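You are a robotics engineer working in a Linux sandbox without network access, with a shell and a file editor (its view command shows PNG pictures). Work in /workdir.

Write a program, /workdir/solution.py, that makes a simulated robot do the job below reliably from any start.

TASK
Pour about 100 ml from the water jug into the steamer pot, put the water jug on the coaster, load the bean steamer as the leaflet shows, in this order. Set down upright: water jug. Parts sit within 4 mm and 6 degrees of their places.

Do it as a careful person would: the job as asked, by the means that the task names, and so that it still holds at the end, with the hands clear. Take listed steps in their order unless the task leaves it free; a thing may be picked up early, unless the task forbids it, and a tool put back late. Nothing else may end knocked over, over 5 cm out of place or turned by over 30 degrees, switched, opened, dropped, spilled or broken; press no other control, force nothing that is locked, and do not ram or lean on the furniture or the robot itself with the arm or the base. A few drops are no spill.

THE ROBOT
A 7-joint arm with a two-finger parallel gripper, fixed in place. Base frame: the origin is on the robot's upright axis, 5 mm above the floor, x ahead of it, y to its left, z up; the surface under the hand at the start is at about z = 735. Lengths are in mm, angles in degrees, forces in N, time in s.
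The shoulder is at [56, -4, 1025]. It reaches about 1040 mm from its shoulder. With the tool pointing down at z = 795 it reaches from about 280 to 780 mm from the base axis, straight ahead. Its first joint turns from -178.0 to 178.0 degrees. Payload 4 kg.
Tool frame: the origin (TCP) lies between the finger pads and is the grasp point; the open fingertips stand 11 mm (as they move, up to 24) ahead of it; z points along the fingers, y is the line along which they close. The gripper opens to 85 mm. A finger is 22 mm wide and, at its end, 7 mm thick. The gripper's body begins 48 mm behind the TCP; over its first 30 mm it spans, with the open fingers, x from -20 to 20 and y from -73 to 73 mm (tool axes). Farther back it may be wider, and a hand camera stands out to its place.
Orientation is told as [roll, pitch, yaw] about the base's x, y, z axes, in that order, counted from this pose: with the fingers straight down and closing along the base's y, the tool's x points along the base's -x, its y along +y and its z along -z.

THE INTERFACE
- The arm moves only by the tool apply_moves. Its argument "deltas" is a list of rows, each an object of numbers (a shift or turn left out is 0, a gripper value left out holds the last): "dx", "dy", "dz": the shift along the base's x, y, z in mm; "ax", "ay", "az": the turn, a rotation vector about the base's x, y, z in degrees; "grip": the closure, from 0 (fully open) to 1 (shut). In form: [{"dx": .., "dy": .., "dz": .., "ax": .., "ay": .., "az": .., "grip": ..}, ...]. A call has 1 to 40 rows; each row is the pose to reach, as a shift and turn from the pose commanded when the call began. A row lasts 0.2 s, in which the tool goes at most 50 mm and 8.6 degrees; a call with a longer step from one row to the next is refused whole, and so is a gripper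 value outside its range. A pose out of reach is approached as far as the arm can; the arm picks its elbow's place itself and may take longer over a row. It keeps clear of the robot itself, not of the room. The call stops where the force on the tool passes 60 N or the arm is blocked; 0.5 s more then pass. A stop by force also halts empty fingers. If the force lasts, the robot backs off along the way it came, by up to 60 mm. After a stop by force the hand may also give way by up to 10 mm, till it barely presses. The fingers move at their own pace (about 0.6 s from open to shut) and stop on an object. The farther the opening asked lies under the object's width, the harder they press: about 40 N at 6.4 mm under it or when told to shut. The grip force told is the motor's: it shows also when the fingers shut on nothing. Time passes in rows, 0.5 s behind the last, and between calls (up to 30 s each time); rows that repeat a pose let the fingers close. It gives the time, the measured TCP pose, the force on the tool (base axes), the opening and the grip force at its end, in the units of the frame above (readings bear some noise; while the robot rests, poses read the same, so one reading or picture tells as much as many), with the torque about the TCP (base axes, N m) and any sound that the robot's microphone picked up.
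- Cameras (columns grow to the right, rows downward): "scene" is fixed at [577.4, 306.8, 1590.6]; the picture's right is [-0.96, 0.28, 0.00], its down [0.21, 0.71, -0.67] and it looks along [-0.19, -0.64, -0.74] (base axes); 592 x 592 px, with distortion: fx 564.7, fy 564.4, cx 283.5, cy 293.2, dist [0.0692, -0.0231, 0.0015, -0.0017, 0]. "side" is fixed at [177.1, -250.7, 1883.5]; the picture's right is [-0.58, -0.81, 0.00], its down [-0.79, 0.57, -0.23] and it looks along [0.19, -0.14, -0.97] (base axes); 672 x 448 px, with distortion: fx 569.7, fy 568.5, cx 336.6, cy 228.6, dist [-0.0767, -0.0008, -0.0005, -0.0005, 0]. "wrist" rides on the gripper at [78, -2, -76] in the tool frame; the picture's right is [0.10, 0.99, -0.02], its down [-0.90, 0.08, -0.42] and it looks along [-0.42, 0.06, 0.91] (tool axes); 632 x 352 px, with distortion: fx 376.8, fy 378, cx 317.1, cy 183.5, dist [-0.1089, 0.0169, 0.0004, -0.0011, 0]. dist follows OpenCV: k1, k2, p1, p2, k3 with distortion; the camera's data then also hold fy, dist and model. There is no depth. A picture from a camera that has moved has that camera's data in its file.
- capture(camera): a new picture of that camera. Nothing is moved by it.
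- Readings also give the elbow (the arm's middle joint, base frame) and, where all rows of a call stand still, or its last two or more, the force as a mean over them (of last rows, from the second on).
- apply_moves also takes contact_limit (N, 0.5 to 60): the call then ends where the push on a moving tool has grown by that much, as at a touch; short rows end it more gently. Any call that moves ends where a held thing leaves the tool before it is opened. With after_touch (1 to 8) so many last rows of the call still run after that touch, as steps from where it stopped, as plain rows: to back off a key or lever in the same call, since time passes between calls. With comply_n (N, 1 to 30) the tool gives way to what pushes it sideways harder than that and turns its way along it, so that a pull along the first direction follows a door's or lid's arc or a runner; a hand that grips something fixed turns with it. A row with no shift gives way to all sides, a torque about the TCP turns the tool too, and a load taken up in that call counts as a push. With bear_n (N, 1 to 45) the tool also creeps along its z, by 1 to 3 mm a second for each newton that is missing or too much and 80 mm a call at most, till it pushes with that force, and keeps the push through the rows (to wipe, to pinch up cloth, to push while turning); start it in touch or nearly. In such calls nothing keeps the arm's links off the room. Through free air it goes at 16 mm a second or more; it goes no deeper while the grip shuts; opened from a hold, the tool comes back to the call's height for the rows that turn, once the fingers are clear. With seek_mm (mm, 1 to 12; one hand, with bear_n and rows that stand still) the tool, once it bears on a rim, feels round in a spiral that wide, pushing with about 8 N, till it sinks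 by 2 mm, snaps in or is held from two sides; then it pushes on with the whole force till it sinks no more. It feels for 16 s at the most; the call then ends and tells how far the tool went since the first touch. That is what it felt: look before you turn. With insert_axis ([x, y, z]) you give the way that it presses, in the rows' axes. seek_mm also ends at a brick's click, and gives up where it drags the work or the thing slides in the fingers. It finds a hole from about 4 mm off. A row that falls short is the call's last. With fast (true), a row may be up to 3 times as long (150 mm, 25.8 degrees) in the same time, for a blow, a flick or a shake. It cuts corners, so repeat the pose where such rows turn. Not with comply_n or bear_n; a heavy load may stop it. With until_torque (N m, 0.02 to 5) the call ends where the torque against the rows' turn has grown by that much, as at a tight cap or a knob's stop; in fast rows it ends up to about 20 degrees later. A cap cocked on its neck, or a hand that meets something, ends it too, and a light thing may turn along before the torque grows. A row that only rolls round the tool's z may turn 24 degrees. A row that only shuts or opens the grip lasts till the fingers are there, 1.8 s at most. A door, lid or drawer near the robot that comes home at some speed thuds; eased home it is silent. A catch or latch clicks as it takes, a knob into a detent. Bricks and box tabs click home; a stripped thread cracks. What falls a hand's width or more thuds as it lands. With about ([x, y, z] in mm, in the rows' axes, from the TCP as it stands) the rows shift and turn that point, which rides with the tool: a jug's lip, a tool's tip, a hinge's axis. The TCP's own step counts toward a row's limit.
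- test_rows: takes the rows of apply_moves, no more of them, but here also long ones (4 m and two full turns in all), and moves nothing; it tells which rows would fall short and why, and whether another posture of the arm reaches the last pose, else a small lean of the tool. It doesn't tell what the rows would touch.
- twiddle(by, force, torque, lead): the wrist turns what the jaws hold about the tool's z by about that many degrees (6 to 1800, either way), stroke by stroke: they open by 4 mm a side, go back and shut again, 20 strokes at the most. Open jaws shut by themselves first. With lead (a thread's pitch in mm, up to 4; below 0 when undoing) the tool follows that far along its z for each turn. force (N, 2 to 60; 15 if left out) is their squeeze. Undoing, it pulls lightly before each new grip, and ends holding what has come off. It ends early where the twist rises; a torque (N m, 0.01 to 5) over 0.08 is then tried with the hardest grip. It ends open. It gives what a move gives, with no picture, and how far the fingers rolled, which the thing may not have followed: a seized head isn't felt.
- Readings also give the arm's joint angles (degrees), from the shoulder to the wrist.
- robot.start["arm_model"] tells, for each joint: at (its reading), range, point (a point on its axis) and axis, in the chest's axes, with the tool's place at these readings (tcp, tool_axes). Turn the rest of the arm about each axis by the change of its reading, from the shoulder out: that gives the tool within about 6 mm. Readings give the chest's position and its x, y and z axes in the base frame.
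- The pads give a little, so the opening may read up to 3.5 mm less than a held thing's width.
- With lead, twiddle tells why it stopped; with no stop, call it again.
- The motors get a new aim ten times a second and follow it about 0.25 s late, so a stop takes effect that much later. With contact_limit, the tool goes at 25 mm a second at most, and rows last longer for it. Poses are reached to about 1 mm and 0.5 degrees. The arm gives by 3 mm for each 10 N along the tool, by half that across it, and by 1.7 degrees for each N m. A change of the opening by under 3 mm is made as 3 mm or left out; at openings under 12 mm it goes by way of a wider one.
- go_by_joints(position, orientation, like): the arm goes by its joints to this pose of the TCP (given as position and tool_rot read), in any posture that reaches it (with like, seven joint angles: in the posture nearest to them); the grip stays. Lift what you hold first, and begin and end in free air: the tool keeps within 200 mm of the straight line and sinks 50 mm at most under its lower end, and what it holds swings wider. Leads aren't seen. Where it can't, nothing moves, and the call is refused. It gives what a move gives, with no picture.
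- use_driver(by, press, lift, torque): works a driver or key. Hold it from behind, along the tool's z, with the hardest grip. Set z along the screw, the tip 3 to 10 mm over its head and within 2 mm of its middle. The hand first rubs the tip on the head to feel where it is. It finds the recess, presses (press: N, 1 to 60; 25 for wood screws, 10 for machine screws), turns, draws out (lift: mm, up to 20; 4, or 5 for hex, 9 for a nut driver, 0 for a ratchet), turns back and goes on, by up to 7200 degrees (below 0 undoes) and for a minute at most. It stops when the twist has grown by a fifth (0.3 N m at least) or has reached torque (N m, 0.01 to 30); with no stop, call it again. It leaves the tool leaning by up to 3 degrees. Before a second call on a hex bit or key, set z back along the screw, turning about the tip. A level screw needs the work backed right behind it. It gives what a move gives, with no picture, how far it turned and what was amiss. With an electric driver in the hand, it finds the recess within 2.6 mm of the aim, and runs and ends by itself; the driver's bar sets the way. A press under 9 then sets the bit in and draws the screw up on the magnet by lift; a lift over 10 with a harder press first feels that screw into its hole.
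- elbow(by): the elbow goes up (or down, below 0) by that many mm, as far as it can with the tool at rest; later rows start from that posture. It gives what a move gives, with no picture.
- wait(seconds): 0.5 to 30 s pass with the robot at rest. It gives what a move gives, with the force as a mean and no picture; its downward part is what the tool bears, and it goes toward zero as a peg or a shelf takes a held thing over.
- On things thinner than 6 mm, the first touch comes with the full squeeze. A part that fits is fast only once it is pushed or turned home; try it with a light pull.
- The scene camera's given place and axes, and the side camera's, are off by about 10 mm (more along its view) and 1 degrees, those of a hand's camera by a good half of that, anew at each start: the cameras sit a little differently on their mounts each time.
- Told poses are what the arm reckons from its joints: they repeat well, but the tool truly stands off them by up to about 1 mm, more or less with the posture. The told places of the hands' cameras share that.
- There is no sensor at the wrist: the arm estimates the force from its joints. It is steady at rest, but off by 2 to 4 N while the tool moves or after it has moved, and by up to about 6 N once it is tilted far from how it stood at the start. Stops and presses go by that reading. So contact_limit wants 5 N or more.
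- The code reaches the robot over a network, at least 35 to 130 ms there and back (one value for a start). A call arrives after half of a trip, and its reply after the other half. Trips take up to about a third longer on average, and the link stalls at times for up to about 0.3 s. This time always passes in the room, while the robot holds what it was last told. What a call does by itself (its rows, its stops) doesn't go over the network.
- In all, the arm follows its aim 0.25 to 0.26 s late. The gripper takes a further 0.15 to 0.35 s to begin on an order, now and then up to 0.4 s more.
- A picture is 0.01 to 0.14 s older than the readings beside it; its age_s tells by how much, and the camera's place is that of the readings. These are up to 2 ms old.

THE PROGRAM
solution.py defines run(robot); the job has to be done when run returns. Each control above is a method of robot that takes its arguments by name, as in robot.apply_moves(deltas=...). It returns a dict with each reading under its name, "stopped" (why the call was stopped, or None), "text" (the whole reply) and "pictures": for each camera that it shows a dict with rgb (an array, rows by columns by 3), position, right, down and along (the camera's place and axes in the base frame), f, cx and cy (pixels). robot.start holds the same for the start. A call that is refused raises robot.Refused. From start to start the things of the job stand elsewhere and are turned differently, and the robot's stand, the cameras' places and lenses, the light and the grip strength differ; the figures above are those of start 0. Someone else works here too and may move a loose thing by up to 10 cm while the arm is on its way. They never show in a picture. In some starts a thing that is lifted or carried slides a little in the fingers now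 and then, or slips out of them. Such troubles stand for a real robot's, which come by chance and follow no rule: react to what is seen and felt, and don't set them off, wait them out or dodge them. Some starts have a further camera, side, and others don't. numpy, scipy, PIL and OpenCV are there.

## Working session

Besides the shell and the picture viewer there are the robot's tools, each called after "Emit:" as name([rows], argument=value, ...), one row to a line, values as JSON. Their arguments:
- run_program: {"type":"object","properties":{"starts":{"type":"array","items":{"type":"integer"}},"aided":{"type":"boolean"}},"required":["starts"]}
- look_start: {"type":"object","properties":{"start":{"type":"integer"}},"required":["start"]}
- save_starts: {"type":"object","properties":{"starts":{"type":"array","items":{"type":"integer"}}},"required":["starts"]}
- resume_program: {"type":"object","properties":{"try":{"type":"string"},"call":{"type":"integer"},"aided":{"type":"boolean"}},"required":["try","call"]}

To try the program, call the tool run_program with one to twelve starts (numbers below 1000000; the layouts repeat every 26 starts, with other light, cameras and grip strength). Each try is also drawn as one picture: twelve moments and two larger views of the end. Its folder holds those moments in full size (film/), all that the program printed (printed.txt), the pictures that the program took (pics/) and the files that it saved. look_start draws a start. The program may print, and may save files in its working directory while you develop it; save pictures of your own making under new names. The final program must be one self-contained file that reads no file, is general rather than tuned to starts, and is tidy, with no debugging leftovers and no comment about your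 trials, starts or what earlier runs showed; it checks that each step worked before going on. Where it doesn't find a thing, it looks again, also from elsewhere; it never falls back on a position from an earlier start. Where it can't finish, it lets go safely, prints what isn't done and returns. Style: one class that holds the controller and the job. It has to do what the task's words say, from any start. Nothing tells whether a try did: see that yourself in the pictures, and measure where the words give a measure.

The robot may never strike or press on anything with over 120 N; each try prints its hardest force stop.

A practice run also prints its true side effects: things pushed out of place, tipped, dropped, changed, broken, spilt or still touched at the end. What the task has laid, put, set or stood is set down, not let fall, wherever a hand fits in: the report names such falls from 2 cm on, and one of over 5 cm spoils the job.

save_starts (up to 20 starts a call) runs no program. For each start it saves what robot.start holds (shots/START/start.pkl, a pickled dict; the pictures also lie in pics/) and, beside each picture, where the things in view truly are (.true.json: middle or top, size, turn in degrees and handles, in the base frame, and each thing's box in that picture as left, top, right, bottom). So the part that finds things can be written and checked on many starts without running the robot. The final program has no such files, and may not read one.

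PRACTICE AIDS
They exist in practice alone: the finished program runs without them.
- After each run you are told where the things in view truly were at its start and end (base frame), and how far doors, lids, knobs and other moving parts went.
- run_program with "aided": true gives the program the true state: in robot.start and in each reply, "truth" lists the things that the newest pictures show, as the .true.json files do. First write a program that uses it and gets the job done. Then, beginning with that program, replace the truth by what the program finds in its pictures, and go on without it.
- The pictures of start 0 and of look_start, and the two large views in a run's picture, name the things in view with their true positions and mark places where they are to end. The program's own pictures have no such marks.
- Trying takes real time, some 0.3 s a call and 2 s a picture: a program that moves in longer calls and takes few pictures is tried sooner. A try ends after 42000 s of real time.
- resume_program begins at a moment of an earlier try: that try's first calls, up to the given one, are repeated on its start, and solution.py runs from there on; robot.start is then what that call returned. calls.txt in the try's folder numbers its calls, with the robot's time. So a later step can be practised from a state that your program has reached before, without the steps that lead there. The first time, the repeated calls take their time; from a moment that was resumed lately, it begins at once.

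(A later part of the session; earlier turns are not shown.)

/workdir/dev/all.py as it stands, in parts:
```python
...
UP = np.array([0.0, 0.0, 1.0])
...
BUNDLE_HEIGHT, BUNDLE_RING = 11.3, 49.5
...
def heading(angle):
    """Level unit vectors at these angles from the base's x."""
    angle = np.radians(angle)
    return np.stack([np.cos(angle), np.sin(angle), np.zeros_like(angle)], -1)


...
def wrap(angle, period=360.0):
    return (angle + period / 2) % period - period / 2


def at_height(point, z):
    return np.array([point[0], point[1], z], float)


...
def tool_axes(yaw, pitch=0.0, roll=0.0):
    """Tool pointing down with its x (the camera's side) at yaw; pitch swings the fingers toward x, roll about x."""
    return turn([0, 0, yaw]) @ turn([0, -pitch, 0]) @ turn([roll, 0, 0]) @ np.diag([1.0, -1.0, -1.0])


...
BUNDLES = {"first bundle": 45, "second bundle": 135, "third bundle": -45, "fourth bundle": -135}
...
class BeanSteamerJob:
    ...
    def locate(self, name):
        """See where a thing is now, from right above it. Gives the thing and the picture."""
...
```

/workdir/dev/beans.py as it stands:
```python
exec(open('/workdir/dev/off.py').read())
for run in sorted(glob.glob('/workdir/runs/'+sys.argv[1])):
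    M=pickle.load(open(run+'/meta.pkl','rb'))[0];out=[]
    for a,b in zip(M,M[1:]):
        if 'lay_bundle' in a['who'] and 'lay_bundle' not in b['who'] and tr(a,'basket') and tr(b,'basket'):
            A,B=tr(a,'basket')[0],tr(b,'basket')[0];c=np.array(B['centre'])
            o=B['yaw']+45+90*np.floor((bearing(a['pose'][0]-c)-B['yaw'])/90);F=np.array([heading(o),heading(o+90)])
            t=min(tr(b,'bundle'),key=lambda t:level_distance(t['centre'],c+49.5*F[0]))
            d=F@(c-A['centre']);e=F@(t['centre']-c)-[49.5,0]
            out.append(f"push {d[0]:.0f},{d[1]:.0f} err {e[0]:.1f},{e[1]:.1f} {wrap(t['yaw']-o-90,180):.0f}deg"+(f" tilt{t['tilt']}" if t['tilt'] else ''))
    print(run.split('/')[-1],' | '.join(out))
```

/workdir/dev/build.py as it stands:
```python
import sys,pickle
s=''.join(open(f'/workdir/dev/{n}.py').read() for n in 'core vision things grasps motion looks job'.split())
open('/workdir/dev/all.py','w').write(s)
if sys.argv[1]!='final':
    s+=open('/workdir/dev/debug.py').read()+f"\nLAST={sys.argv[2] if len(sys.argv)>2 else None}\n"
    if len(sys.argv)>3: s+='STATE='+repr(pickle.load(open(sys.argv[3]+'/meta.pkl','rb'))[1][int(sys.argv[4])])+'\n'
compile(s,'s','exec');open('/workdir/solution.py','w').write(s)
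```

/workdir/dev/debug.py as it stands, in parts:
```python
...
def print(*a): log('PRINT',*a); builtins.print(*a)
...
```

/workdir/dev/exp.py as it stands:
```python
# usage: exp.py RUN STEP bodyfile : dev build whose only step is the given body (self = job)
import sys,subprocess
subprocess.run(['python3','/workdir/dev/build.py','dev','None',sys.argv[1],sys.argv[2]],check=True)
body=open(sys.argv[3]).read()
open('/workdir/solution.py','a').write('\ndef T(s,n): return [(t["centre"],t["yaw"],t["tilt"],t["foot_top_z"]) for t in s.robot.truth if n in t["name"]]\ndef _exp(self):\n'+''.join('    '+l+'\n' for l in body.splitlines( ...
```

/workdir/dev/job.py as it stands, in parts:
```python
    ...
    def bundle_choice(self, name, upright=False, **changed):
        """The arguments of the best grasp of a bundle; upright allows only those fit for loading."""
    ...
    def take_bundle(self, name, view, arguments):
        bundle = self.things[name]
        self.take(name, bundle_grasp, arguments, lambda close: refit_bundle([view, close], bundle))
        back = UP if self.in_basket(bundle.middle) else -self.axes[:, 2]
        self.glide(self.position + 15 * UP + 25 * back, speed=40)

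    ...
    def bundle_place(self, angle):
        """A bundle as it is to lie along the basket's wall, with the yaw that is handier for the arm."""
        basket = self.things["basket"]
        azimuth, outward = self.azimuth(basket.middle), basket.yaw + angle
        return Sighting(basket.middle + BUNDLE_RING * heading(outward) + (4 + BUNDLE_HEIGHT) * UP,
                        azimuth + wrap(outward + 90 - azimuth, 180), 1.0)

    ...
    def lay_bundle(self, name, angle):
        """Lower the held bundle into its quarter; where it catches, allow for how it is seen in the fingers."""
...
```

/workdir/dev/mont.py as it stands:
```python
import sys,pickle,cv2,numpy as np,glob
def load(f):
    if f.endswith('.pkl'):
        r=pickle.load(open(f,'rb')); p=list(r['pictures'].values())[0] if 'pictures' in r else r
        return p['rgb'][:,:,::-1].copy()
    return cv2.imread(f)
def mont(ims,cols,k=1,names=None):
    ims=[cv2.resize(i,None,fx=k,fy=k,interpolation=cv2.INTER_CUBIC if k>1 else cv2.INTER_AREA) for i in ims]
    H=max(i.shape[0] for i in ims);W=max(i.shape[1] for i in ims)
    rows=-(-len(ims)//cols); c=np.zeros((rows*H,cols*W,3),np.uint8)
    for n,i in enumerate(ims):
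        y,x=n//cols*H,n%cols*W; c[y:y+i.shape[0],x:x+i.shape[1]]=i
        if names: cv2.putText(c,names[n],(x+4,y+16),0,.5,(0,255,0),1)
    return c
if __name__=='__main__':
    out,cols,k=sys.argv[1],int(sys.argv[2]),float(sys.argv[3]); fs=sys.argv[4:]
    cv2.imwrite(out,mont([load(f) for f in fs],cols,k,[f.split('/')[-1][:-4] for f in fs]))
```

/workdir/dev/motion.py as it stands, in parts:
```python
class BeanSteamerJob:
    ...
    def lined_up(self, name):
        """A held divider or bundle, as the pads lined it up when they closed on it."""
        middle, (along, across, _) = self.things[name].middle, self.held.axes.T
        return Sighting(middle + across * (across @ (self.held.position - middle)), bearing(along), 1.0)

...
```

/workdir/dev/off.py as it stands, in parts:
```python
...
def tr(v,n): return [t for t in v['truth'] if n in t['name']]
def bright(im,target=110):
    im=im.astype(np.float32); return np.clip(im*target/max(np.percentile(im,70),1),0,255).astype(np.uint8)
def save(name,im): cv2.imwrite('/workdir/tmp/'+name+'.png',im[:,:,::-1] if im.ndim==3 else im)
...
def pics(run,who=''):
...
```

Emit:
run_program(starts=[34,37,58,62,55,56], aided=true)

```text
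start 34: the program ran to its end; ended at 942 s after 532 calls; force stops 0; side effects: none; picture: runs/016_start34/film.png
truly, at the start (base frame, mm): water jug middle [648.0, -298.0, 779.0], turned -102.0 degrees; steamer pot middle [674.0, 104.0, 767.0], turned -80.0 degrees; coaster middle [522.0, -262.0, 735.0], turned -83.0 degrees; steamer basket middle [654.0, 284.0, 762.0], turned -92.0 degrees; steamer lid middle [699.0, 519.0, 760.0], turned -69.0 degrees; steamer divider middle [613.0, -106.0, 760.0], turned -10.0 degrees; steamer divider middle [597.0, -159.0, 760.0], turned 171.0 degrees; green bean bundle middle [766.0, -48.0, 743.0], turned 149.0 degrees; green bean bundle middle [838.0, -277.0, 743.0], turned 64.0 degrees; green bean bundle middle [658.0, -40.0, 751.0], turned 137.0 degrees; green bean bundle middle [463.0, 24.0, 743.0], turned -65.0 degrees
truly, at the end (base frame, mm): water jug middle [511.0, -267.0, 785.0], turned -165.0 degrees; steamer pot middle [674.0, 104.0, 767.0], turned -80.0 degrees; coaster middle [523.0, -263.0, 735.0], turned -83.0 degrees; steamer basket middle [675.0, 105.0, 822.0], turned -80.0 degrees; steamer lid middle [675.0, 108.0, 873.0], turned -96.0 degrees; steamer divider middle [675.0, 106.0, 816.0], turned -80.0 degrees; steamer divider middle [676.0, 106.0, 816.0], turned -170.0 degrees; green bean bundle middle [647.0, 67.0, 807.0], turned 144.0 degrees; green bean bundle middle [703.0, 145.0, 807.0], turned 146.0 degrees; green bean bundle middle [636.0, 133.0, 807.0], turned -124.0 degrees; green bean bundle middle [715.0, 78.0, 807.0], turned 56.0 degrees; small cutting board middle [607.0, -98.0, 743.0], turned -99.0 degrees; leaflet middle [925.0, 63.0, 864.0], turned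 -95.0 degrees
Trying to put in the blue divider: it slipped out of the fingers.
Trying to put in the yellow divider: it slipped out of the fingers.
The water is poured, the jug is on the coaster and the steamer is loaded.

start 37: the program ran to its end; ended at 936 s after 503 calls; force stops 0; side effects: none; picture: runs/016_start37/film.png
truly, at the start (base frame, mm): water jug middle [657.0, -286.0, 788.0], turned -90.0 degrees; steamer pot middle [678.0, 123.0, 775.0], turned -109.0 degrees; coaster middle [508.0, -289.0, 743.0], turned -86.0 degrees; steamer basket middle [662.0, 305.0, 770.0], turned -106.0 degrees; steamer lid middle [708.0, 524.0, 769.0], turned -113.0 degrees; steamer divider middle [603.0, -82.0, 768.0], turned 176.0 degrees; steamer divider middle [603.0, -135.0, 768.0], turned 172.0 degrees; green bean bundle middle [427.0, -161.0, 752.0], turned 99.0 degrees; green bean bundle middle [783.0, -318.0, 752.0], turned 97.0 degrees; green bean bundle middle [423.0, -290.0, 752.0], turned -24.0 degrees; green bean bundle middle [637.0, -33.0, 760.0], turned -132.0 degrees; small cutting board middle [611.0, -74.0, 751.0], turned -98.0 degrees
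truly, at the end (base frame, mm): water jug middle [505.0, -297.0, 794.0], turned -154.0 degrees; steamer pot middle [681.0, 128.0, 775.0], turned -109.0 degrees; coaster middle [510.0, -289.0, 743.0], turned -86.0 degrees; steamer basket middle [681.0, 127.0, 830.0], turned -109.0 degrees; steamer lid middle [680.0, 127.0, 882.0], turned -140.0 degrees; steamer divider middle [680.0, 126.0, 824.0], turned -109.0 degrees; steamer divider middle [680.0, 127.0, 824.0], turned 161.0 degrees; green bean bundle middle [637.0, 106.0, 816.0], turned 116.0 degrees; green bean bundle middle [702.0, 82.0, 816.0], turned -155.0 degrees; green bean bundle middle [724.0, 150.0, 816.0], turned -62.0 degrees; green bean bundle middle [659.0, 170.0, 816.0], turned 27.0 degrees; small cutting board middle [611.0, -74.0, 751.0], turned -98.0 degrees; leaflet middle [926.0, 80.0, 873.0], turned -98.0 degrees
The water is poured, the jug is on the coaster and the steamer is loaded.

start 58: the program ran to its end; ended at 1002 s after 573 calls; force stops 0; side effects: none; picture: runs/016_start58/film.png
truly, at the start (base frame, mm): water jug middle [614.0, -503.0, 789.0], turned -152.0 degrees; steamer pot middle [564.0, -84.0, 776.0], turned -117.0 degrees; coaster middle [429.0, -461.0, 744.0], turned -87.0 degrees; steamer basket middle [616.0, 121.0, 771.0], turned -94.0 degrees; steamer lid middle [634.0, 339.0, 770.0], turned -90.0 degrees; steamer divider middle [567.0, -314.0, 769.0], turned 172.0 degrees; steamer divider middle [561.0, -355.0, 769.0], turned 172.0 degrees; green bean bundle middle [379.0, -420.0, 756.0], turned -19.0 degrees; green bean bundle middle [351.0, -293.0, 753.0], turned -108.0 degrees; green bean bundle middle [661.0, -272.0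, 761.0], turned -25.0 degrees; green bean bundle middle [718.0, -355.0, 753.0], turned -160.0 degrees; small cutting board middle [570.0, -294.0, 752.0], turned -98.0 degrees
truly, at the end (base frame, mm): water jug middle [420.0, -459.0, 795.0], turned 179.0 degrees; steamer pot middle [564.0, -84.0, 776.0], turned -117.0 degrees; coaster middle [429.0, -461.0, 744.0], turned -87.0 degrees; steamer basket middle [565.0, -84.0, 831.0], turned -116.0 degrees; steamer lid middle [565.0, -84.0, 883.0], turned -130.0 degrees; steamer divider middle [565.0, -85.0, 826.0], turned -116.0 degrees; steamer divider middle [565.0, -85.0, 826.0], turned 154.0 degrees; green bean bundle middle [550.0, -38.0, 817.0], turned 19.0 degrees; green bean bundle middle [519.0, -100.0, 817.0], turned -72.0 degrees; green bean bundle middle [582.0, -131.0, 817.0], turned 19.0 degrees; green bean bundle middle [610.0, -68.0, 817.0], turned 109.0 degrees; small cutting board middle [570.0, -294.0, 752.0], turned -98.0 degrees; leaflet middle [834.0, -71.0, 874.0], turned -95.0 degrees
The water is poured, the jug is on the coaster and the steamer is loaded.

start 62: the program ran to its end; ended at 731 s after 419 calls; force stops 0; side effects: none; picture: runs/016_start62/film.png
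truly, at the start (base frame, mm): water jug middle [729.0, -203.0, 787.0], turned -97.0 degrees; steamer pot middle [602.0, 161.0, 775.0], turned -99.0 degrees; coaster middle [623.0, -227.0, 743.0], turned -65.0 degrees; steamer basket middle [616.0, 363.0, 770.0], turned -83.0 degrees; steamer lid middle [557.0, 589.0, 768.0], turned -102.0 degrees; steamer divider middle [664.0, -50.0, 768.0], turned 177.0 degrees; steamer divider middle [667.0, -103.0, 768.0], turned -169.0 degrees; green bean bundle middle [544.0, -214.0, 751.0], turned -69.0 degrees; green bean bundle middle [629.0, 1.0, 759.0], turned -110.0 degrees; green bean bundle middle [553.0, 18.0, 759.0], turned -174.0 degrees; green bean bundle middle [859.0, -93.0, 751.0], turned 11.0 degrees
truly, at the end (base frame, mm): water jug middle [612.0, -233.0, 793.0], turned -147.0 degrees; steamer pot middle [602.0, 161.0, 775.0], turned -99.0 degrees; coaster middle [623.0, -227.0, 743.0], turned -65.0 degrees; steamer basket middle [603.0, 159.0, 830.0], turned -99.0 degrees; steamer lid middle [557.0, 589.0, 768.0], turned -102.0 degrees; steamer divider middle [602.0, 159.0, 824.0], turned -99.0 degrees; steamer divider middle [602.0, 159.0, 824.0], turned 171.0 degrees; green bean bundle middle [632.0, 119.0, 815.0], turned 36.0 degrees; green bean bundle middle [564.0, 129.0, 815.0], turned -54.0 degrees; green bean bundle middle [572.0, 198.0, 815.0], turned -144.0 degrees; green bean bundle middle [859.0, -93.0, 751.0], turned 11.0 degrees; small cutting board middle [654.0, -30.0, 751.0], turned -80.0 degrees; leaflet middle [890.0, 244.0, 872.0], turned -87.0 degrees
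Trying to lay in the third bundle: the hand met something on its way to the third bundle.
Trying to lay in the third bundle: the hand met something on its way to the third bundle.
Trying to lay in the third bundle: the hand met something on its way to the third bundle.
Trying to lay in the third bundle: the hand met something on its way to the third bundle.
Not done: lay in the third bundle; lay in the fourth bundle; check the bundles; put on the lid.

start 55: the program ran to its end; ended at 920 s after 522 calls; force stops 0; side effects: none; picture: runs/016_start55/film.png
truly, at the start (base frame, mm): water jug middle [601.0, -478.0, 792.0], turned -134.0 degrees; steamer pot middle [586.0, -84.0, 779.0], turned -106.0 degrees; coaster middle [428.0, -425.0, 747.0], turned -116.0 degrees; steamer basket middle [591.0, 134.0, 774.0], turned -92.0 degrees; steamer lid middle [596.0, 319.0, 773.0], turned -94.0 degrees; steamer divider middle [531.0, -289.0, 772.0], turned 164.0 degrees; steamer divider middle [520.0, -329.0, 772.0], turned 151.0 degrees; green bean bundle middle [488.0, -383.0, 756.0], turned -26.0 degrees; green bean bundle middle [516.0, -594.0, 756.0], turned -18.0 degrees; green bean bundle middle [431.0, -75.0, 756.0], turned -67.0 degrees; green bean bundle middle [684.0, -355.0, 756.0], turned -74.0 degrees
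truly, at the end (base frame, mm): water jug middle [418.0, -423.0, 798.0], turned 176.0 degrees; steamer pot middle [588.0, -85.0, 779.0], turned -106.0 degrees; coaster middle [428.0, -425.0, 747.0], turned -116.0 degrees; steamer basket middle [587.0, -86.0, 834.0], turned -103.0 degrees; steamer lid middle [588.0, -85.0, 886.0], turned -138.0 degrees; steamer divider middle [588.0, -87.0, 828.0], turned -103.0 degrees; steamer divider middle [588.0, -86.0, 828.0], turned 167.0 degrees; green bean bundle middle [612.0, -126.0, 820.0], turned 32.0 degrees; green bean bundle middle [563.0, -43.0, 820.0], turned 31.0 degrees; green bean bundle middle [545.0, -112.0, 820.0], turned -58.0 degrees; green bean bundle middle [630.0, -60.0, 820.0], turned -57.0 degrees; small cutting board middle [536.0, -270.0, 755.0], turned -106.0 degrees; leaflet middle [854.0, -105.0, 877.0], turned -95.0 degrees
Trying to set the basket on the pot: the basket isn't where it was seen.
The water is poured, the jug is on the coaster and the steamer is loaded.

start 56: the program ran to its end; ended at 914 s after 526 calls; force stops 0; side effects: none; picture: runs/016_start56/film.png
truly, at the start (base frame, mm): water jug middle [666.0, -467.0, 785.0], turned -110.0 degrees; steamer pot middle [658.0, -69.0, 773.0], turned -110.0 degrees; coaster middle [525.0, -433.0, 741.0], turned -93.0 degrees; steamer basket middle [636.0, 153.0, 768.0], turned -82.0 degrees; steamer lid middle [659.0, 362.0, 766.0], turned -94.0 degrees; steamer divider middle [620.0, -298.0, 766.0], turned 170.0 degrees; steamer divider middle [613.0, -339.0, 766.0], turned 170.0 degrees; green bean bundle middle [420.0, -465.0, 749.0], turned -64.0 degrees; green bean bundle middle [483.0, -550.0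, 749.0], turned 11.0 degrees; green bean bundle middle [435.0, -191.0, 749.0], turned 148.0 degrees; green bean bundle middle [390.0, -263.0, 749.0], turned -38.0 degrees
truly, at the end (base frame, mm): water jug middle [516.0, -441.0, 791.0], turned -139.0 degrees; steamer pot middle [668.0, -62.0, 773.0], turned -109.0 degrees; coaster middle [525.0, -433.0, 741.0], turned -93.0 degrees; steamer basket middle [669.0, -62.0, 828.0], turned -108.0 degrees; steamer lid middle [669.0, -62.0, 879.0], turned -131.0 degrees; steamer divider middle [669.0, -63.0, 822.0], turned -108.0 degrees; steamer divider middle [669.0, -62.0, 822.0], turned 162.0 degrees; green bean bundle middle [713.0, -40.0, 813.0], turned -63.0 degrees; green bean bundle middle [646.0, -19.0, 813.0], turned 27.0 degrees; green bean bundle middle [691.0, -107.0, 813.0], turned -154.0 degrees; green bean bundle middle [623.0, -84.0, 813.0], turned -64.0 degrees; leaflet middle [914.0, -38.0, 871.0], turned -90.0 degrees; small cutting board middle [624.0, -277.0, 749.0], turned -100.0 degrees
Trying to lay in the second bundle: the second bundle doesn't stay in its place.
Trying to lay in the second bundle: the hand met something on its way to the second bundle.
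The water is poured, the jug is on the coaster and the steamer is loaded.
```

```bash
cd /workdir; f() { sed -E 's/ q \[[^]]*\]//; s/stopped in row ([0-9]+): the force on the tool changed by as much.*/touch r\1/; s/[a-z_]+\/[a-z_]+\/([a-z_]+\/[a-z_]+ )/\1/' | cut -c1-190; }; grep -B7 -A1 'PRINT Trying' runs/016_start34/log.txt | f; echo; grep -m1 -B14 'PRINT Trying' runs/016_start62/log.txt | f; python3 dev/beans.py '016*'
```

```text
#227 PIC52 insert_divider/take/snap
#228 insert_divider/take/glide t 414.6 [629.6, -108.3, 830.2] [0.2, -0.2, 170.0] F [0.3, -0.6, -0.5] w 15.9 0.0   
#229 feel/glide t 417.9 [629.8, -109.5, 785.1] [0.2, -0.2, 170.0] F [-0.7, -1.0, -0.5] w 15.9 0.0   
#230 insert_divider/take/set_opening t 419.3 [629.8, -109.2, 785.0] [0.1, 0.0, 170.1] F [-0.2, -0.8, -0.4] w 4.1 39.8   
  = take blue divider None <[ 612.6 -106.1  779. ] 170.0 q0.77>err [-0.4 -0.1 -1. ] 0.0 tilt 0
#231 insert_divider/glide t 421.3 [629.2, -109.0, 814.8] [0.1, 0.1, 170.1] F [0.8, 0.2, 0.2] w 4.1 39.8   
#232 travel/glide t 422.8 [629.8, -108.7, 925.8] [0.1, 0.2, 170.0] F [-0.2, 0.1, -0.5] w 0.0 33.9 STOP stopped in row 6: the held thing left the tool; the commanded pose is now the measured 
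PRINT Trying to put in the blue divider: it slipped out of the fingers.
#233 let_go/glide t 424.8 [629.7, -108.7, 965.9] [0.1, 0.1, 170.0] F [1.8, 0.0, -0.2] w 0.0 33.5   
--
#274 travel/glide t 495.2 [613.7, -161.8, 845.2] [0.1, 0.0, 171.2] F [0.8, -0.4, -0.1] w 15.9 0.0   
#275 PIC57 insert_divider/take/snap
#276 insert_divider/take/glide t 496.8 [613.9, -162.3, 830.2] [0.1, 0.0, 171.2] F [-0.6, 1.3, -0.4] w 15.9 0.1   
#277 feel/glide t 500.1 [614.6, -161.5, 785.1] [0.1, 0.0, 171.7] F [0.1, 0.2, 0.1] w 15.9 0.0   
#278 insert_divider/take/set_opening t 501.3 [614.5, -161.5, 785.3] [0.1, 0.0, 171.7] F [-0.1, 0.2, 0.2] w 4.1 39.6   
  = take yellow divider None <[ 597.3 -159.2  779. ] 171.4 q0.64>err [ 0.3 -0.2 -1. ] 0.4 tilt 0
#279 insert_divider/glide t 503.0 [614.8, -161.7, 814.9] [0.1, 0.0, 171.7] F [0.0, -0.4, -1.0] w 0.0 35.0 STOP stopped in row 7: the held thing left the tool; the commanded pose is now the m
PRINT Trying to put in the yellow divider: it slipped out of the fingers.
#280 let_go/glide t 505.0 [614.7, -161.4, 855.3] [0.2, 0.0, 171.7] F [1.5, 0.9, -1.3] w 0.0 35.5   

  = inspect_bundle settle <[595.5 159.1 813.8] 80.9 q0.26> moved [-3.2  0.7  0. ] 0.9
  = inspect_bundle settle <[573.6 199.9 813.8] 36.0 q0.53> moved [ 0.5 -0.5  0. ] 6.0
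  = inspect_bundle third bundle (<[598.5 197.1 813.8] 132.2 q0.32>, view) err [25.5 -2.9 -1.2] 6.2 tilt 0
  = see_basket fit_divided_basket <[603.5 160.6 798.5] 171.6 q0.54> 
#360 take/set_opening t 640.5 [565.7, 177.9, 924.0] [0.1, 24.0, -159.9] F [2.5, 0.4, -1.0] w 30.4 0.1   
#361 load_bundle/travel/glide t 641.8 [565.5, 177.6, 954.4] [0.1, 24.0, -159.9] F [1.5, -0.2, -1.1] w 30.4 0.2   
#362 load_bundle/travel/sweep t 644.8 [578.6, 179.0, 953.0] [-20.2, 0.0, 132.3] F [0.4, 0.0, -0.8] w 30.4 0.0   
#363 load_bundle/travel/raise_elbow t 645.7 [578.5, 179.1, 952.8] [-20.1, 0.1, 132.4] F [0.3, 0.0, -0.7] w 30.4 0.0   
#364 load_bundle/travel/glide t 647.2 [577.5, 178.0, 889.5] [-20.1, 0.1, 132.4] F [1.1, 0.8, 1.2] w 30.4 0.1   
#365 PIC65 load_bundle/take_bundle/take/snap
#366 take/glide t 648.8 [581.1, 182.8, 881.4] [-20.0, -0.3, 130.2] F [0.4, -0.1, -0.1] w 30.4 0.0   
#367 load_bundle/feel/glide t 651.3 [589.3, 188.8, 859.8] [-20.1, -0.3, 130.1] F [0.5, 0.9, 0.0] w 30.4 0.0 STOP touch r10
#368 load_bundle/feel/glide t 652.7 [587.1, 186.6, 864.4] [-20.0, 0.0, 129.7] F [0.4, 1.0, -0.4] w 30.4 0.1   
#369 load_bundle/feel/glide t 654.3 [589.4, 188.9, 859.8] [-20.1, 0.0, 129.8] F [0.7, 0.3, 0.2] w 30.4 0.4 STOP touch r5
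PRINT Trying to lay in the third bundle: the hand met something on its way to the third bundle.
016_start34 push -1,1 err -1.5,-0.6 1deg | push -1,0 err -1.5,-0.6 1deg | push -1,1 err -2.9,-0.3 0deg | push -1,1 err -1.2,0.8 1deg | push 0,0 err -1.2,0.8 2deg | push 0,0 err -1.5,-0.6 -1deg
016_start37 push -4,-0 err 0.6,-2.2 0deg | push -2,1 err -0.3,0.5 0deg | push -1,0 err -2.1,-0.9 0deg | push -1,-0 err -2.5,0.5 0deg | push -3,0 err -0.7,-0.4 -1deg | push -2,1 err -1.2,0.9 1deg | push -0,-1 err -1.7,2.3 2deg
016_start55 push -1,-0 err -2.5,0.2 0deg | push -1,-0 err -0.3,0.1 0deg | push -2,-1 err -1.6,-0.2 0deg | push -2,-1 err -0.6,1.5 0deg | push -2,-1 err -1.6,-0.2 -1deg
016_start56 push -1,0 err 0.6,0.9 0deg | push -1,-0 err -1.7,0.9 0deg | push -2,-0 err -2.5,-1.0 0deg | push 0,0 err -0.8,2.7 0deg | push -0,1 err -1.2,3.2 0deg | push -1,0 err 0.5,4.5 0deg | push 1,-0 err 0.1,1.4 0deg | push -2,-1 err -0.8,1.8 1deg | push -1,0 err -0.3,-0.4 0deg
016_start58 push -1,0 err -4.0,0.2 0deg | push 0,0 err -1.7,0.5 -1deg | push 0,0 err -2.1,-0.5 0deg | push 0,0 err 0.5,0.8 0deg | push -1,-1 err -3.3,-1.1 0deg | push 0,0 err -1.1,-0.8 0deg | push 0,0 err -1.7,0.5 0deg
016_start62 push -2,0 err -0.1,-0.0 -1deg | push -1,-1 err -1.5,-0.3 -1deg tilt60 | push -2,0 err 0.5,0.8 0deg
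```

```bash
cd /workdir; cat dev/beans.py; python3 dev/beans.py '015*'; cat > dev/f <<'E'
#!/bin/bash
sed -E 's/ q \[[^]]*\]//; s/stopped in row ([0-9]+): the force on the tool changed by as much.*/touch r\1/; s/ ([a-z_]+\/)+([a-z_]+\/[a-z_]+ )/ \2/; s/  +/ /g' | cut -c1-${1:-190}
E
chmod +x dev/f; awk '/===== 8/,/PRINT Trying/' runs/016_start62/log.txt | grep -E '^  =|PIC|STOP|=====' | dev/f
```

```text
exec(open('/workdir/dev/off.py').read())
for run in sorted(glob.glob('/workdir/runs/'+sys.argv[1])):
    M=pickle.load(open(run+'/meta.pkl','rb'))[0];out=[]
    for a,b in zip(M,M[1:]):
        if 'lay_bundle' in a['who'] and 'lay_bundle' not in b['who'] and tr(a,'basket') and tr(b,'basket'):
            A,B=tr(a,'basket')[0],tr(b,'basket')[0];c=np.array(B['centre'])
            o=B['yaw']+45+90*np.floor((bearing(a['pose'][0]-c)-B['yaw'])/90);F=np.array([heading(o),heading(o+90)])
            t=min(tr(b,'bundle'),key=lambda t:level_distance(t['centre'],c+49.5*F[0]))
            d=F@(c-A['centre']);e=F@(t['centre']-c)-[49.5,0]
            out.append(f"push {d[0]:.0f},{d[1]:.0f} err {e[0]:.1f},{e[1]:.1f} {wrap(t['yaw']-o-90,180):.0f}deg"+(f" tilt{t['tilt']}" if t['tilt'] else ''))
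    print(run.split('/')[-1],' | '.join(out))
015_start28 push -1,-0 err -1.5,-0.2 0deg | push -1,-1 err -3.5,-0.2 0deg | push 0,0 err -1.5,-1.2 0deg | push -1,-0 err -0.5,0.9 0deg | push -1,-1 err 0.5,0.9 0deg | push -1,-0 err -0.5,0.9 0deg
015_start29 push -1,0 err -1.6,-0.2 0deg | push -1,0 err -2.5,0.2 0deg | push 0,0 err -0.3,0.1 0deg | push 0,0 err -2.0,1.1 1deg | push -0,-1 err -2.5,0.2 1deg | push 0,0 err -1.1,0.6 0deg
015_start33 push -1,0 err 0.0,-0.3 0deg | push -1,-1 err -1.4,-0.3 -1deg | push 0,0 err -1.3,1.1 0deg | push 0,0 err -2.1,0.5 0deg | push 0,0 err -2.1,0.5 1deg | push -1,-1 err -1.3,1.1 0deg
015_start34 
015_start37 
015_start39 push -1,-0 err -2.9,-0.8 0deg | push -1,0 err -1.1,0.2 0deg | push -1,-1 err -3.4,0.1 -1deg | push 0,0 err -2.4,-1.7 -1deg | push 1,-1 err -1.1,1.1 0deg | push -0,1 err -1.5,-1.2 0deg | push 0,0 err -0.3,0.7 0deg
015_start40 push 0,0 err -3.3,0.3 -1deg | push -1,-0 err -1.1,-0.1 0deg tilt120 | push -3,-1 err -1.4,0.9 0deg | push -2,0 err -1.1,-0.1 0deg
015_start53 push -2,-1 err -3.1,-0.9 0deg | push 0,0 err -1.7,-1.1 -1deg | push 0,0 err -1.7,-1.1 0deg | push -2,-0 err -0.9,0.3 0deg | push -1,1 err -0.9,-0.5 -1deg | push -1,0 err -0.7,0.9 0deg
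015_start58 
015_start62 push 0,0 err -2.9,-0.5 -1deg | push -1,-0 err -1.7,1.1 -1deg tilt60 | push -1,-0 err -2.9,-0.5 0deg | push 0,0 err -1.3,-1.7 -1deg | push -1,-0 err -0.1,-0.0 -1deg
===== 8 lay in the second bundle call 273
#277 PIC54 load_bundle/locate/inspect_bundle/look/picture_from/snap
 = inspect_bundle settle <[ 544.8 -214.8 752.5] 111.8 q0.67> moved [-1.2 -0.1 0. ] 1.8
 = inspect_bundle second bundle (<[ 544.8 -214.8 752.5] 111.8 q0.67>, view) err [ 0.8 -0.8 1.5] 0.8 tilt 60
 = choose second bundle None 
 = choose second bundle (180, 20, 0) 
#283 PIC55 load_bundle/shift_bundle/take_bundle/take/snap
 = take second bundle None <[ 544.9 -214.7 749.7] 111.7 q0.67>err [ 0.9 -0.7 -1.3] 0.7 tilt 60
 = free_place second bundle ([509.9 333.5 749.8], 172.13) 
#291 feel/glide t 524.2 [505.3, 335.1, 766.5] [-0.1, 20.0, 172.3] F [0.4, -0.2, -0.2] w 23.6 14.2 STOP touch r18
 = lower 0.14 
#299 PIC56 load_bundle/locate/inspect_bundle/look/picture_from/snap
 = inspect_bundle settle <[510.3 334.1 752.5] 172.5 q0.65> moved [-1.1 -0.9 0. ] 2.5
 = inspect_bundle second bundle (<[510.3 334.1 752.5] 172.5 q0.65>, view) err [0.3 1.1 1.5] -0.5 tilt 60
 = choose second bundle (180, 0, 0) 
 = choose second bundle (180, 0, 0) 
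#304 PIC57 load_bundle/take_bundle/take/snap
 = take second bundle None <[510.4 333.9 749.6] 172.6 q0.59>err [ 0.4 0.9 -1.4] -0.4 tilt 60
#313 PIC58 load_bundle/lay_bundle/snap
 = INHAND second bundle [-0.6 -0.3 0.5] tilt 48
 = see_basket fit_divided_basket <[603.1 162.1 798.5] 170.9 q0.50> 
 = slide_seen 0.00 
#315 feel/glide t 567.8 [628.9, 126.6, 833.1] [11.8, -0.1, -144.5] F [0.8, 0.0, 1.4] w 23.6 14.2 STOP touch r24
#317 feel/glide t 570.8 [628.6, 126.2, 833.3] [12.3, 0.0, -144.6] F [0.6, 0.5, 1.3] w 23.6 14.5 STOP touch r5
 = lower 4.05 
#325 PIC59 load_bundle/locate/inspect_bundle/look/picture_from/snap
 = inspect_bundle settle <[631.1 123.1 813.8] 33.2 q0.53> moved [ 2. -0.8 0. ] 3.2
 = inspect_bundle settle <[602.1 106. 813.8] 28.5 q0.27> moved [0. 0.2 0. ] -1.5
 = inspect_bundle settle <[606.6 165.1 813.8] 81.0 q0.27> moved [ 1.5 -0.7 0. ] 1.0
 = inspect_bundle second bundle (<[631.1 123.1 813.8] 33.2 q0.53>, view) err [ 1.1 0.1 -1.2] -1.8 tilt 60
 = see_basket fit_divided_basket <[602.5 163.5 798.5] 170.9 q0.55> 
===== 9 lay in the third bundle call 325
#330 PIC60 load_bundle/locate/inspect_bundle/look/picture_from/snap
 = inspect_bundle settle <[553.9 18.2 752.5] 5.7 q0.67> moved [1.3 0.2 0. ] -4.3
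 = inspect_bundle third bundle (<[553.9 18.2 752.5] 5.7 q0.67>, view) err [ 0.9 0.2 -6.5] -0.3 tilt 0
 = choose third bundle (0, 0, 0) 
 = choose third bundle (0, 0, 0) 
#336 PIC61 load_bundle/take_bundle/take/snap
 = take third bundle None <[554. 17.9 757.9] 5.7 q0.62>err [ 1. -0.1 -1.1] -0.3 tilt 0
#344 PIC62 load_bundle/lay_bundle/snap
 = INHAND third bundle [ 0.5 0.8 -0.2] tilt 12
 = see_basket fit_divided_basket <[601.4 161.7 798.5] 171.2 q0.46> 
 = slide_seen 0.00 
#346 feel/glide t 619.7 [576.3, 196.9, 833.4] [-11.8, 0.1, -143.7] F [1.1, 1.0, -0.5] w 23.6 14.9 STOP touch r25
#348 feel/glide t 622.9 [576.6, 197.4, 833.1] [-11.7, 0.1, -143.7] F [0.4, 1.5, -0.4] w 23.6 14.3 STOP touch r6
 = lower 3.43 
#355 PIC63 load_bundle/locate/inspect_bundle/look/picture_from/snap
 = inspect_bundle settle <[616. 71.7 752.5] 33.2 q0.26> moved [-2.6 6.5 0. ] -16.8
 = inspect_bundle settle <[600. 158.8 813.8] 81.8 q0.33> moved [-2.1 0.6 0. ] 1.8
 = inspect_bundle settle <[580.6 102.9 813.8] 115.6 q0.20> moved [-0.5 1.7 0. ] 5.6
 = inspect_bundle settle <[609.7 97. 813.8] 80.8 q0.19> moved [1.6 0.3 0. ] 10.8
 = inspect_bundle settle <[600.2 198.9 813.8] 137.5 q0.29> moved [5.5 6.3 0. ] 17.5
 = inspect_bundle third bundle (<[600.2 198.9 813.8] 137.5 q0.29>, view) err [27.2 -1.1 -1.2] 11.5 tilt 0
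#359 PIC64 load_bundle/locate/inspect_bundle/look/picture_from/snap
 = inspect_bundle settle <[598.5 197.1 813.8] 132.2 q0.32> moved [1.3 2.6 0. ] 2.2
 = inspect_bundle settle <[595.5 159.1 813.8] 80.9 q0.26> moved [-3.2 0.7 0. ] 0.9
 = inspect_bundle settle <[573.6 199.9 813.8] 36.0 q0.53> moved [ 0.5 -0.5 0. ] 6.0
 = inspect_bundle third bundle (<[598.5 197.1 813.8] 132.2 q0.32>, view) err [25.5 -2.9 -1.2] 6.2 tilt 0
 = see_basket fit_divided_basket <[603.5 160.6 798.5] 171.6 q0.54> 
#365 PIC65 load_bundle/take_bundle/take/snap
#367 feel/glide t 651.3 [589.3, 188.8, 859.8] [-20.1, -0.3, 130.1] F [0.5, 0.9, 0.0] w 30.4 0.0 STOP touch r10
#369 feel/glide t 654.3 [589.4, 188.9, 859.8] [-20.1, 0.0, 129.8] F [0.7, 0.3, 0.2] w 30.4 0.4 STOP touch r5
```

```bash
cd /workdir; cat > tmp/t.py <<'E'
exec(open('/workdir/dev/off.py').read())
V=[v for v in pics('016*62') if v['i'] in (59,62,63,64)]
save('a',np.vstack([np.hstack([bright(v['rgb']) for v in V[:2]]),np.hstack([bright(v['rgb']) for v in V[2:]])]))
for v in V: print(v['name'],tr(v,'basket')[0]['centre'],v['things']['basket'])
E
python3 tmp/t.py; awk '/===== 8/,/===== 9/' runs/016_start56/log.txt | grep -E '^  =|PRINT|=====' | grep -v 'inspect_bundle settle' | dev/f 150
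```

```text
59 load_bundle [602.0, 162.0, 830.0] Sighting(middle=array([603.43, 162.68, 798.51]), yaw=np.float64(170.38751873135607), quality=np.float64(0.5514967693199445))
62 load_bundle [602.0, 162.0, 830.0] Sighting(middle=array([602.54, 163.5 , 798.51]), yaw=np.float64(170.88810051997245), quality=np.float64(0.5453189569562593))
63 load_bundle [603.0, 160.0, 830.0] Sighting(middle=array([601.38, 161.73, 798.51]), yaw=np.float64(171.23116467123774), quality=np.float64(0.4581978656036336))
64 load_bundle [603.0, 160.0, 830.0] Sighting(middle=array([601.38, 161.73, 798.51]), yaw=np.float64(171.23116467123774), quality=np.float64(0.4581978656036336))
===== 8 lay in the second bundle call 275
 = inspect_bundle second bundle (<[ 434.8 -190.6 751.6] 148.4 q0.61>, view) err [-0.2 0.4 2.6] 0.4 tilt 0
 = choose second bundle (180, 0, 0) 
 = choose second bundle (180, 0, 0) 
 = take second bundle None <[ 435. -190.4 748.7] 148.1 q0.55>err [ 0. 0.6 -0.3] 0.1 tilt 0
 = INHAND second bundle [-0.7 -0.7 0.2] tilt 10
 = see_basket fit_divided_basket <[660.2 -67. 797.6] 160.1 q0.46> 
 = slide_seen 0.00 
 = lower 2.81 
 = inspect_bundle second bundle (<[ 680. -107.9 812.9] 23.7 q0.50>, view) err [ 0. 1.1 -0.1] -1.3 tilt 0
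 = see_basket fit_divided_basket <[659.3 -65.5 797.6] 160.0 q0.54> 
 = take second bundle None <[ 680.3 -108.4 813.1] 22.4 q0.41>err [0.3 0.6 0.1] -2.6 tilt 0
 = INHAND second bundle [-0.8 0.7 -0.1] tilt 1
 = see_basket fit_divided_basket <[659.5 -66.2 797.6] 160.1 q0.47> 
 = slide_seen 0.00 
 = lower 0.28 
 = inspect_bundle second bundle (<[ 678.4 -107.3 812.9] 24.1 q0.48>, view) err [ 0.4 0.7 -0.1] -0.9 tilt 0
 = see_basket fit_divided_basket <[659.3 -64. 797.6] 160.0 q0.53> 
 = take second bundle None <[ 677.7 -105.4 813.2] 17.9 q0.43>err [-0.3 2.6 0.2] -7.1 tilt 0
 = INHAND SLID second bundle [ 2.1 -2. -0.4] tilt 4
 = see_basket fit_divided_basket <[659.2 -63.8 797.6] 160.4 q0.48> 
 = slide_seen 3.00 
 = lower 0.35 
 = inspect_bundle second bundle (<[ 682.3 -105.8 812.9] 23.4 q0.50>, view) err [ 0.3 1.2 -0.1] -1.6 tilt 0
 = see_basket fit_divided_basket <[659.8 -63.4 797.6] 160.1 q0.53> 
 = take second bundle None <[ 681.9 -104.9 813.1] 19.4 q0.42>err [-0.1 2.1 0.1] -5.6 tilt 0
 = INHAND SLID second bundle [ 3.2 -1.2 -0.7] tilt 5
 = see_basket fit_divided_basket <[661.9 -61.9 797.6] 161.4 q0.45> 
 = slide_seen 4.00 
 = lower 0.10 
 = inspect_bundle second bundle (<[ 685.8 -102.7 812.9] 24.9 q0.51>, view) err [-0.2 1.3 -0.1] -1.1 tilt 0
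 = see_basket fit_divided_basket <[662. -61.8 797.6] 160.9 q0.55> 
 = take second bundle None <[ 685.6 -102.4 812.3] 21.5 q0.43>err [-0.4 1.6 -0.7] -4.5 tilt 0
 = INHAND SLID second bundle [ 3.7 -1. -0.2] tilt 3
 = see_basket fit_divided_basket <[665.5 -61.1 797.6] 161.2 q0.47> 
 = slide_seen 4.00 
 = lower -0.32 
PRINT Trying to lay in the second bundle: the second bundle doesn't stay in its place.
 = inspect_bundle second bundle (<[ 691.3 -102.8 812.9] 22.7 q0.48>, view) err [ 0.3 1.2 -0.1] -3.3 tilt 0
 = see_basket fit_divided_basket <[665.5 -60.3 797.6] 160.9 q0.53> 
PRINT Trying to lay in the second bundle: the hand met something on its way to the second bundle.
 = inspect_bundle second bundle (<[ 692.4 -103.4 812.9] 25.3 q0.51>, view) err [-0.6 0.6 -0.1] -0.7 tilt 0
 = see_basket fit_divided_basket <[666.8 -61. 797.6] 161.2 q0.54> 
 = take second bundle None <[ 692.7 -103.6 813.3] 24.5 q0.42>err [-0.3 0.4 0.3] -1.5 tilt 0
 = INHAND second bundle [ 1.4 -0.5 -1. ] tilt 1
 = see_basket fit_divided_basket <[667.5 -60.2 797.6] 161.4 q0.45> 
 = slide_seen 2.25 
 = lower 0.58 
 = inspect_bundle second bundle (<[ 690. -104.1 812.9] 26.0 q0.49>, view) err [ 0. 0.9 -0.1] -0.0 tilt 0
 = see_basket fit_divided_basket <[667.8 -60. 797.6] 161.5 q0.54> 
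===== 9 lay in the third bundle call 433
```

View /workdir/tmp/a.png

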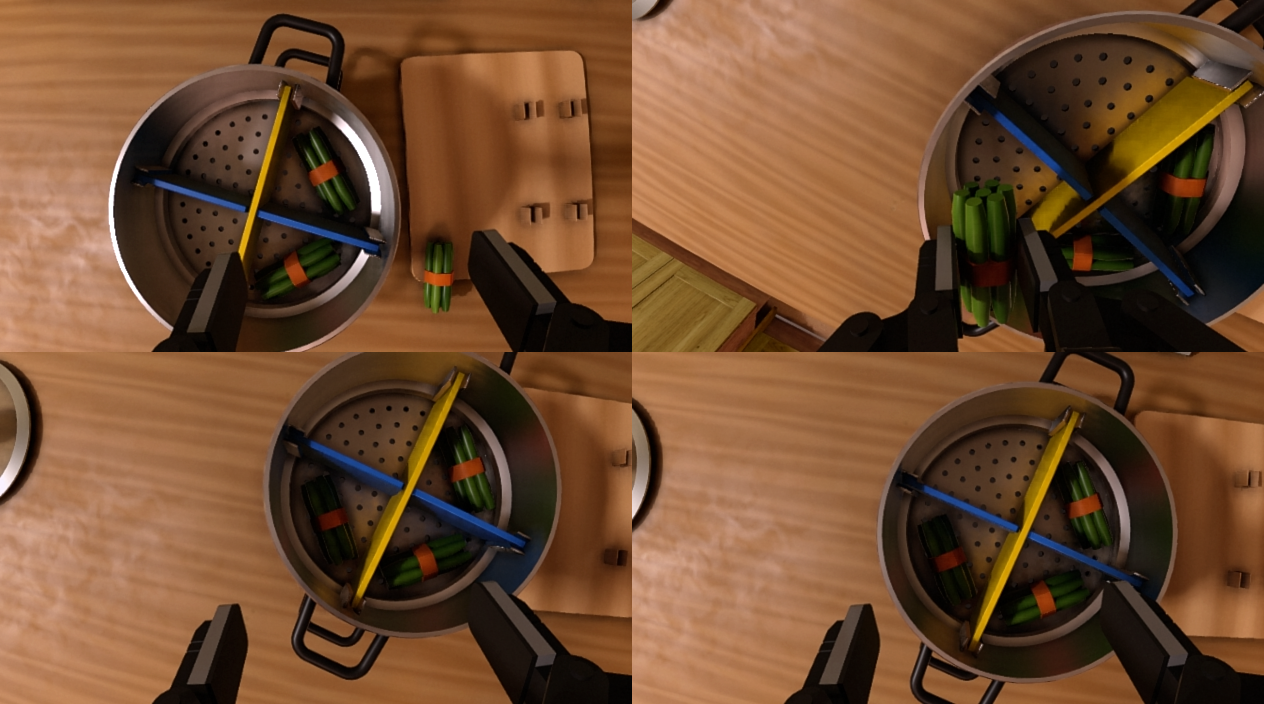

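```bash
cd /workdir; cat > dev/rel.py <<'E'
exec(open('/workdir/dev/off.py').read())
for run in sorted(glob.glob('/workdir/runs/'+sys.argv[1])):
    M=pickle.load(open(run+'/meta.pkl','rb'))[0];out=[];last=None
    for m in M:
        if tr(m,'basket') and tr(m,'pot'):
            B,P=tr(m,'basket')[0],tr(m,'pot')[0];d=np.array(B['centre'])-P['centre']
            if d[2]<30: continue
            s=f"{d[0]:.0f},{d[1]:.0f},{wrap(B['yaw']-P['yaw'],180):.0f}°"
            if s!=last: out.append(m['who'][:4]+' '+s); last=s
    print(run.split('/')[-1],' | '.join(out))
E
python3 dev/rel.py '01[56]*'; grep '===== 7' runs/016_start56/log.txt
cat > tmp/b.txt <<'E'
global lean_in_basket
old=self.laying_pose
for (name,angle),(s,L) in zip(BUNDLES.items(),[(2.5,12),(2.5,12),(3,15),(3,15)]):
    b,view=self.locate(name); self.take_bundle(name,view,self.bundle_choice(name,upright=True))
    def pose(name,angle):
        goal,yaw,_=self.bundle_place(angle); out=heading(self.things['basket'].yaw+angle)
        axes=tool_axes(yaw,0,L*np.sign(out@heading(yaw+90))); swing=axes@self.held.axes.T
        return goal+s*out+BUNDLE_HEIGHT*at_height(swing@UP,0)+swing@(self.held.position-self.lined_up(name).middle),axes
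    self.laying_pose=pose; self.lay_bundle(name,angle); self.locate('basket')
E
python3 dev/exp.py runs/016_start56 7 tmp/b.txt
```

```text
015_start28 stac 0,1,1° | stac 0,1,0° | stac 1,1,0° | inse 1,0,-1° | load 2,0,-1° | load 2,0,0° | load 1,1,0° | load 2,0,0° | load 2,-1,0° | load 1,-2,0° | chec 1,-1,0°
015_start29 stac -2,1,-1° | stac 0,2,0° | stac 1,1,0° | inse 0,1,0° | load 1,1,0° | load 1,2,0° | load 1,1,0°
015_start33 stac -1,0,0° | stac 1,1,0° | stac 0,1,0° | inse 1,1,0° | load 0,0,0° | load 1,0,0° | load 1,1,0°
015_start34 
015_start37 
015_start39 stac 0,1,0° | stac -1,0,0° | stac 0,1,0° | inse 0,0,0° | load 0,-1,0° | load 0,-2,0° | load 1,-1,0° | load 0,-2,0° | load 1,-2,0° | load 1,-1,-1° | load 1,0,0°
015_start40 stac 1,2,1° | stac 0,0,0° | stac 1,0,0° | load 1,1,0° | load 1,-2,0° | load -1,-1,0°
015_start53 stac -1,0,-2° | stac -1,1,0° | stac -2,-1,0° | inse -2,0,0° | load -1,0,0° | load 0,-1,0° | load -1,-1,0° | load 0,-2,0° | load 0,-1,1° | load 1,0,0°
015_start58 
015_start62 stac -1,0,0° | stac 0,0,0° | inse 1,0,0° | load 0,1,0° | load 1,0,0° | load 0,-1,0°
016_start34 stac 0,1,0° | stac -1,2,0° | stac 1,2,0° | inse 1,1,0° | load 0,1,0° | load 1,0,0° | load 1,1,0° | load 1,0,0° | load 1,1,0°
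016_start37 stac 0,2,0° | stac -1,2,0° | stac 0,1,0° | inse 1,0,0° | load 0,1,0° | load 1,1,0° | load 0,1,0° | load 2,1,0° | load 1,1,0° | load 1,0,0° | load 0,1,0° | load 1,0,0° | load 0,2,0° | load 0,0,0° | load 0,-1,0°
016_start55 stac -1,0,0° | stac 1,1,0° | inse 2,0,0° | load 2,1,0° | load 1,0,0° | load 2,1,0° | load 0,2,0° | load 2,1,0° | load 1,-1,0° | clos -1,-1,3°
016_start56 stac -1,2,1° | stac 0,1,1° | stac 1,1,1° | load 0,2,0° | load 1,1,0° | load 0,2,0° | load 1,2,-1° | load 1,2,0° | load 1,0,0° | load 1,1,0° | load 2,1,0° | load 1,2,0° | load 1,1,0° | load 2,0,0° | load 1,0,1°
016_start58 stac -1,2,1° | stac -1,1,0° | stac 1,1,1° | inse 1,0,1° | load 0,1,1° | load 1,1,1° | load 2,0,1° | load 1,0,1°
016_start62 stac -1,0,0° | stac -1,1,0° | stac -1,0,0° | inse 0,0,0° | load -1,0,0° | load 1,1,0° | load 0,1,0° | load 1,-1,0° | load 1,-2,0°
===== 7 lay in the first bundle call 245
```

Emit:
resume_program(try="016_start56", call=245, aided=true)

```text
start 56: the program ran to its end; ended at 639 s after 122 calls; force stops 0; side effects: none; picture: runs/017_start56/film.png
truly, at the start (base frame, mm): water jug middle [666.0, -467.0, 785.0], turned -110.0 degrees; steamer pot middle [658.0, -69.0, 773.0], turned -110.0 degrees; coaster middle [525.0, -433.0, 741.0], turned -93.0 degrees; steamer basket middle [636.0, 153.0, 768.0], turned -82.0 degrees; steamer lid middle [659.0, 362.0, 766.0], turned -94.0 degrees; steamer divider middle [620.0, -298.0, 766.0], turned 170.0 degrees; steamer divider middle [613.0, -339.0, 766.0], turned 170.0 degrees; green bean bundle middle [420.0, -465.0, 749.0], turned -64.0 degrees; green bean bundle middle [483.0, -550.0, 749.0], turned 11.0 degrees; green bean bundle middle [435.0, -191.0, 749.0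], turned 148.0 degrees; green bean bundle middle [390.0, -263.0, 749.0], turned -38.0 degrees
truly, at the end (base frame, mm): water jug middle [516.0, -441.0, 791.0], turned -139.0 degrees; steamer pot middle [659.0, -70.0, 773.0], turned -110.0 degrees; coaster middle [525.0, -433.0, 741.0], turned -93.0 degrees; steamer basket middle [659.0, -70.0, 828.0], turned -110.0 degrees; steamer lid middle [659.0, 362.0, 766.0], turned -94.0 degrees; steamer divider middle [659.0, -70.0, 822.0], turned -110.0 degrees; steamer divider middle [658.0, -70.0, 822.0], turned 160.0 degrees; green bean bundle middle [707.0, -48.0, 813.0], turned -64.0 degrees; green bean bundle middle [637.0, -24.0, 813.0], turned 25.0 degrees; green bean bundle middle [681.0, -116.0, 813.0], turned -155.0 degrees; green bean bundle middle [613.0, -92.0, 813.0], turned -65.0 degrees; small cutting board middle [624.0, -277.0, 749.0], turned -100.0 degrees; leaflet middle [914.0, -38.0, 871.0], turned -90.0 degrees
```

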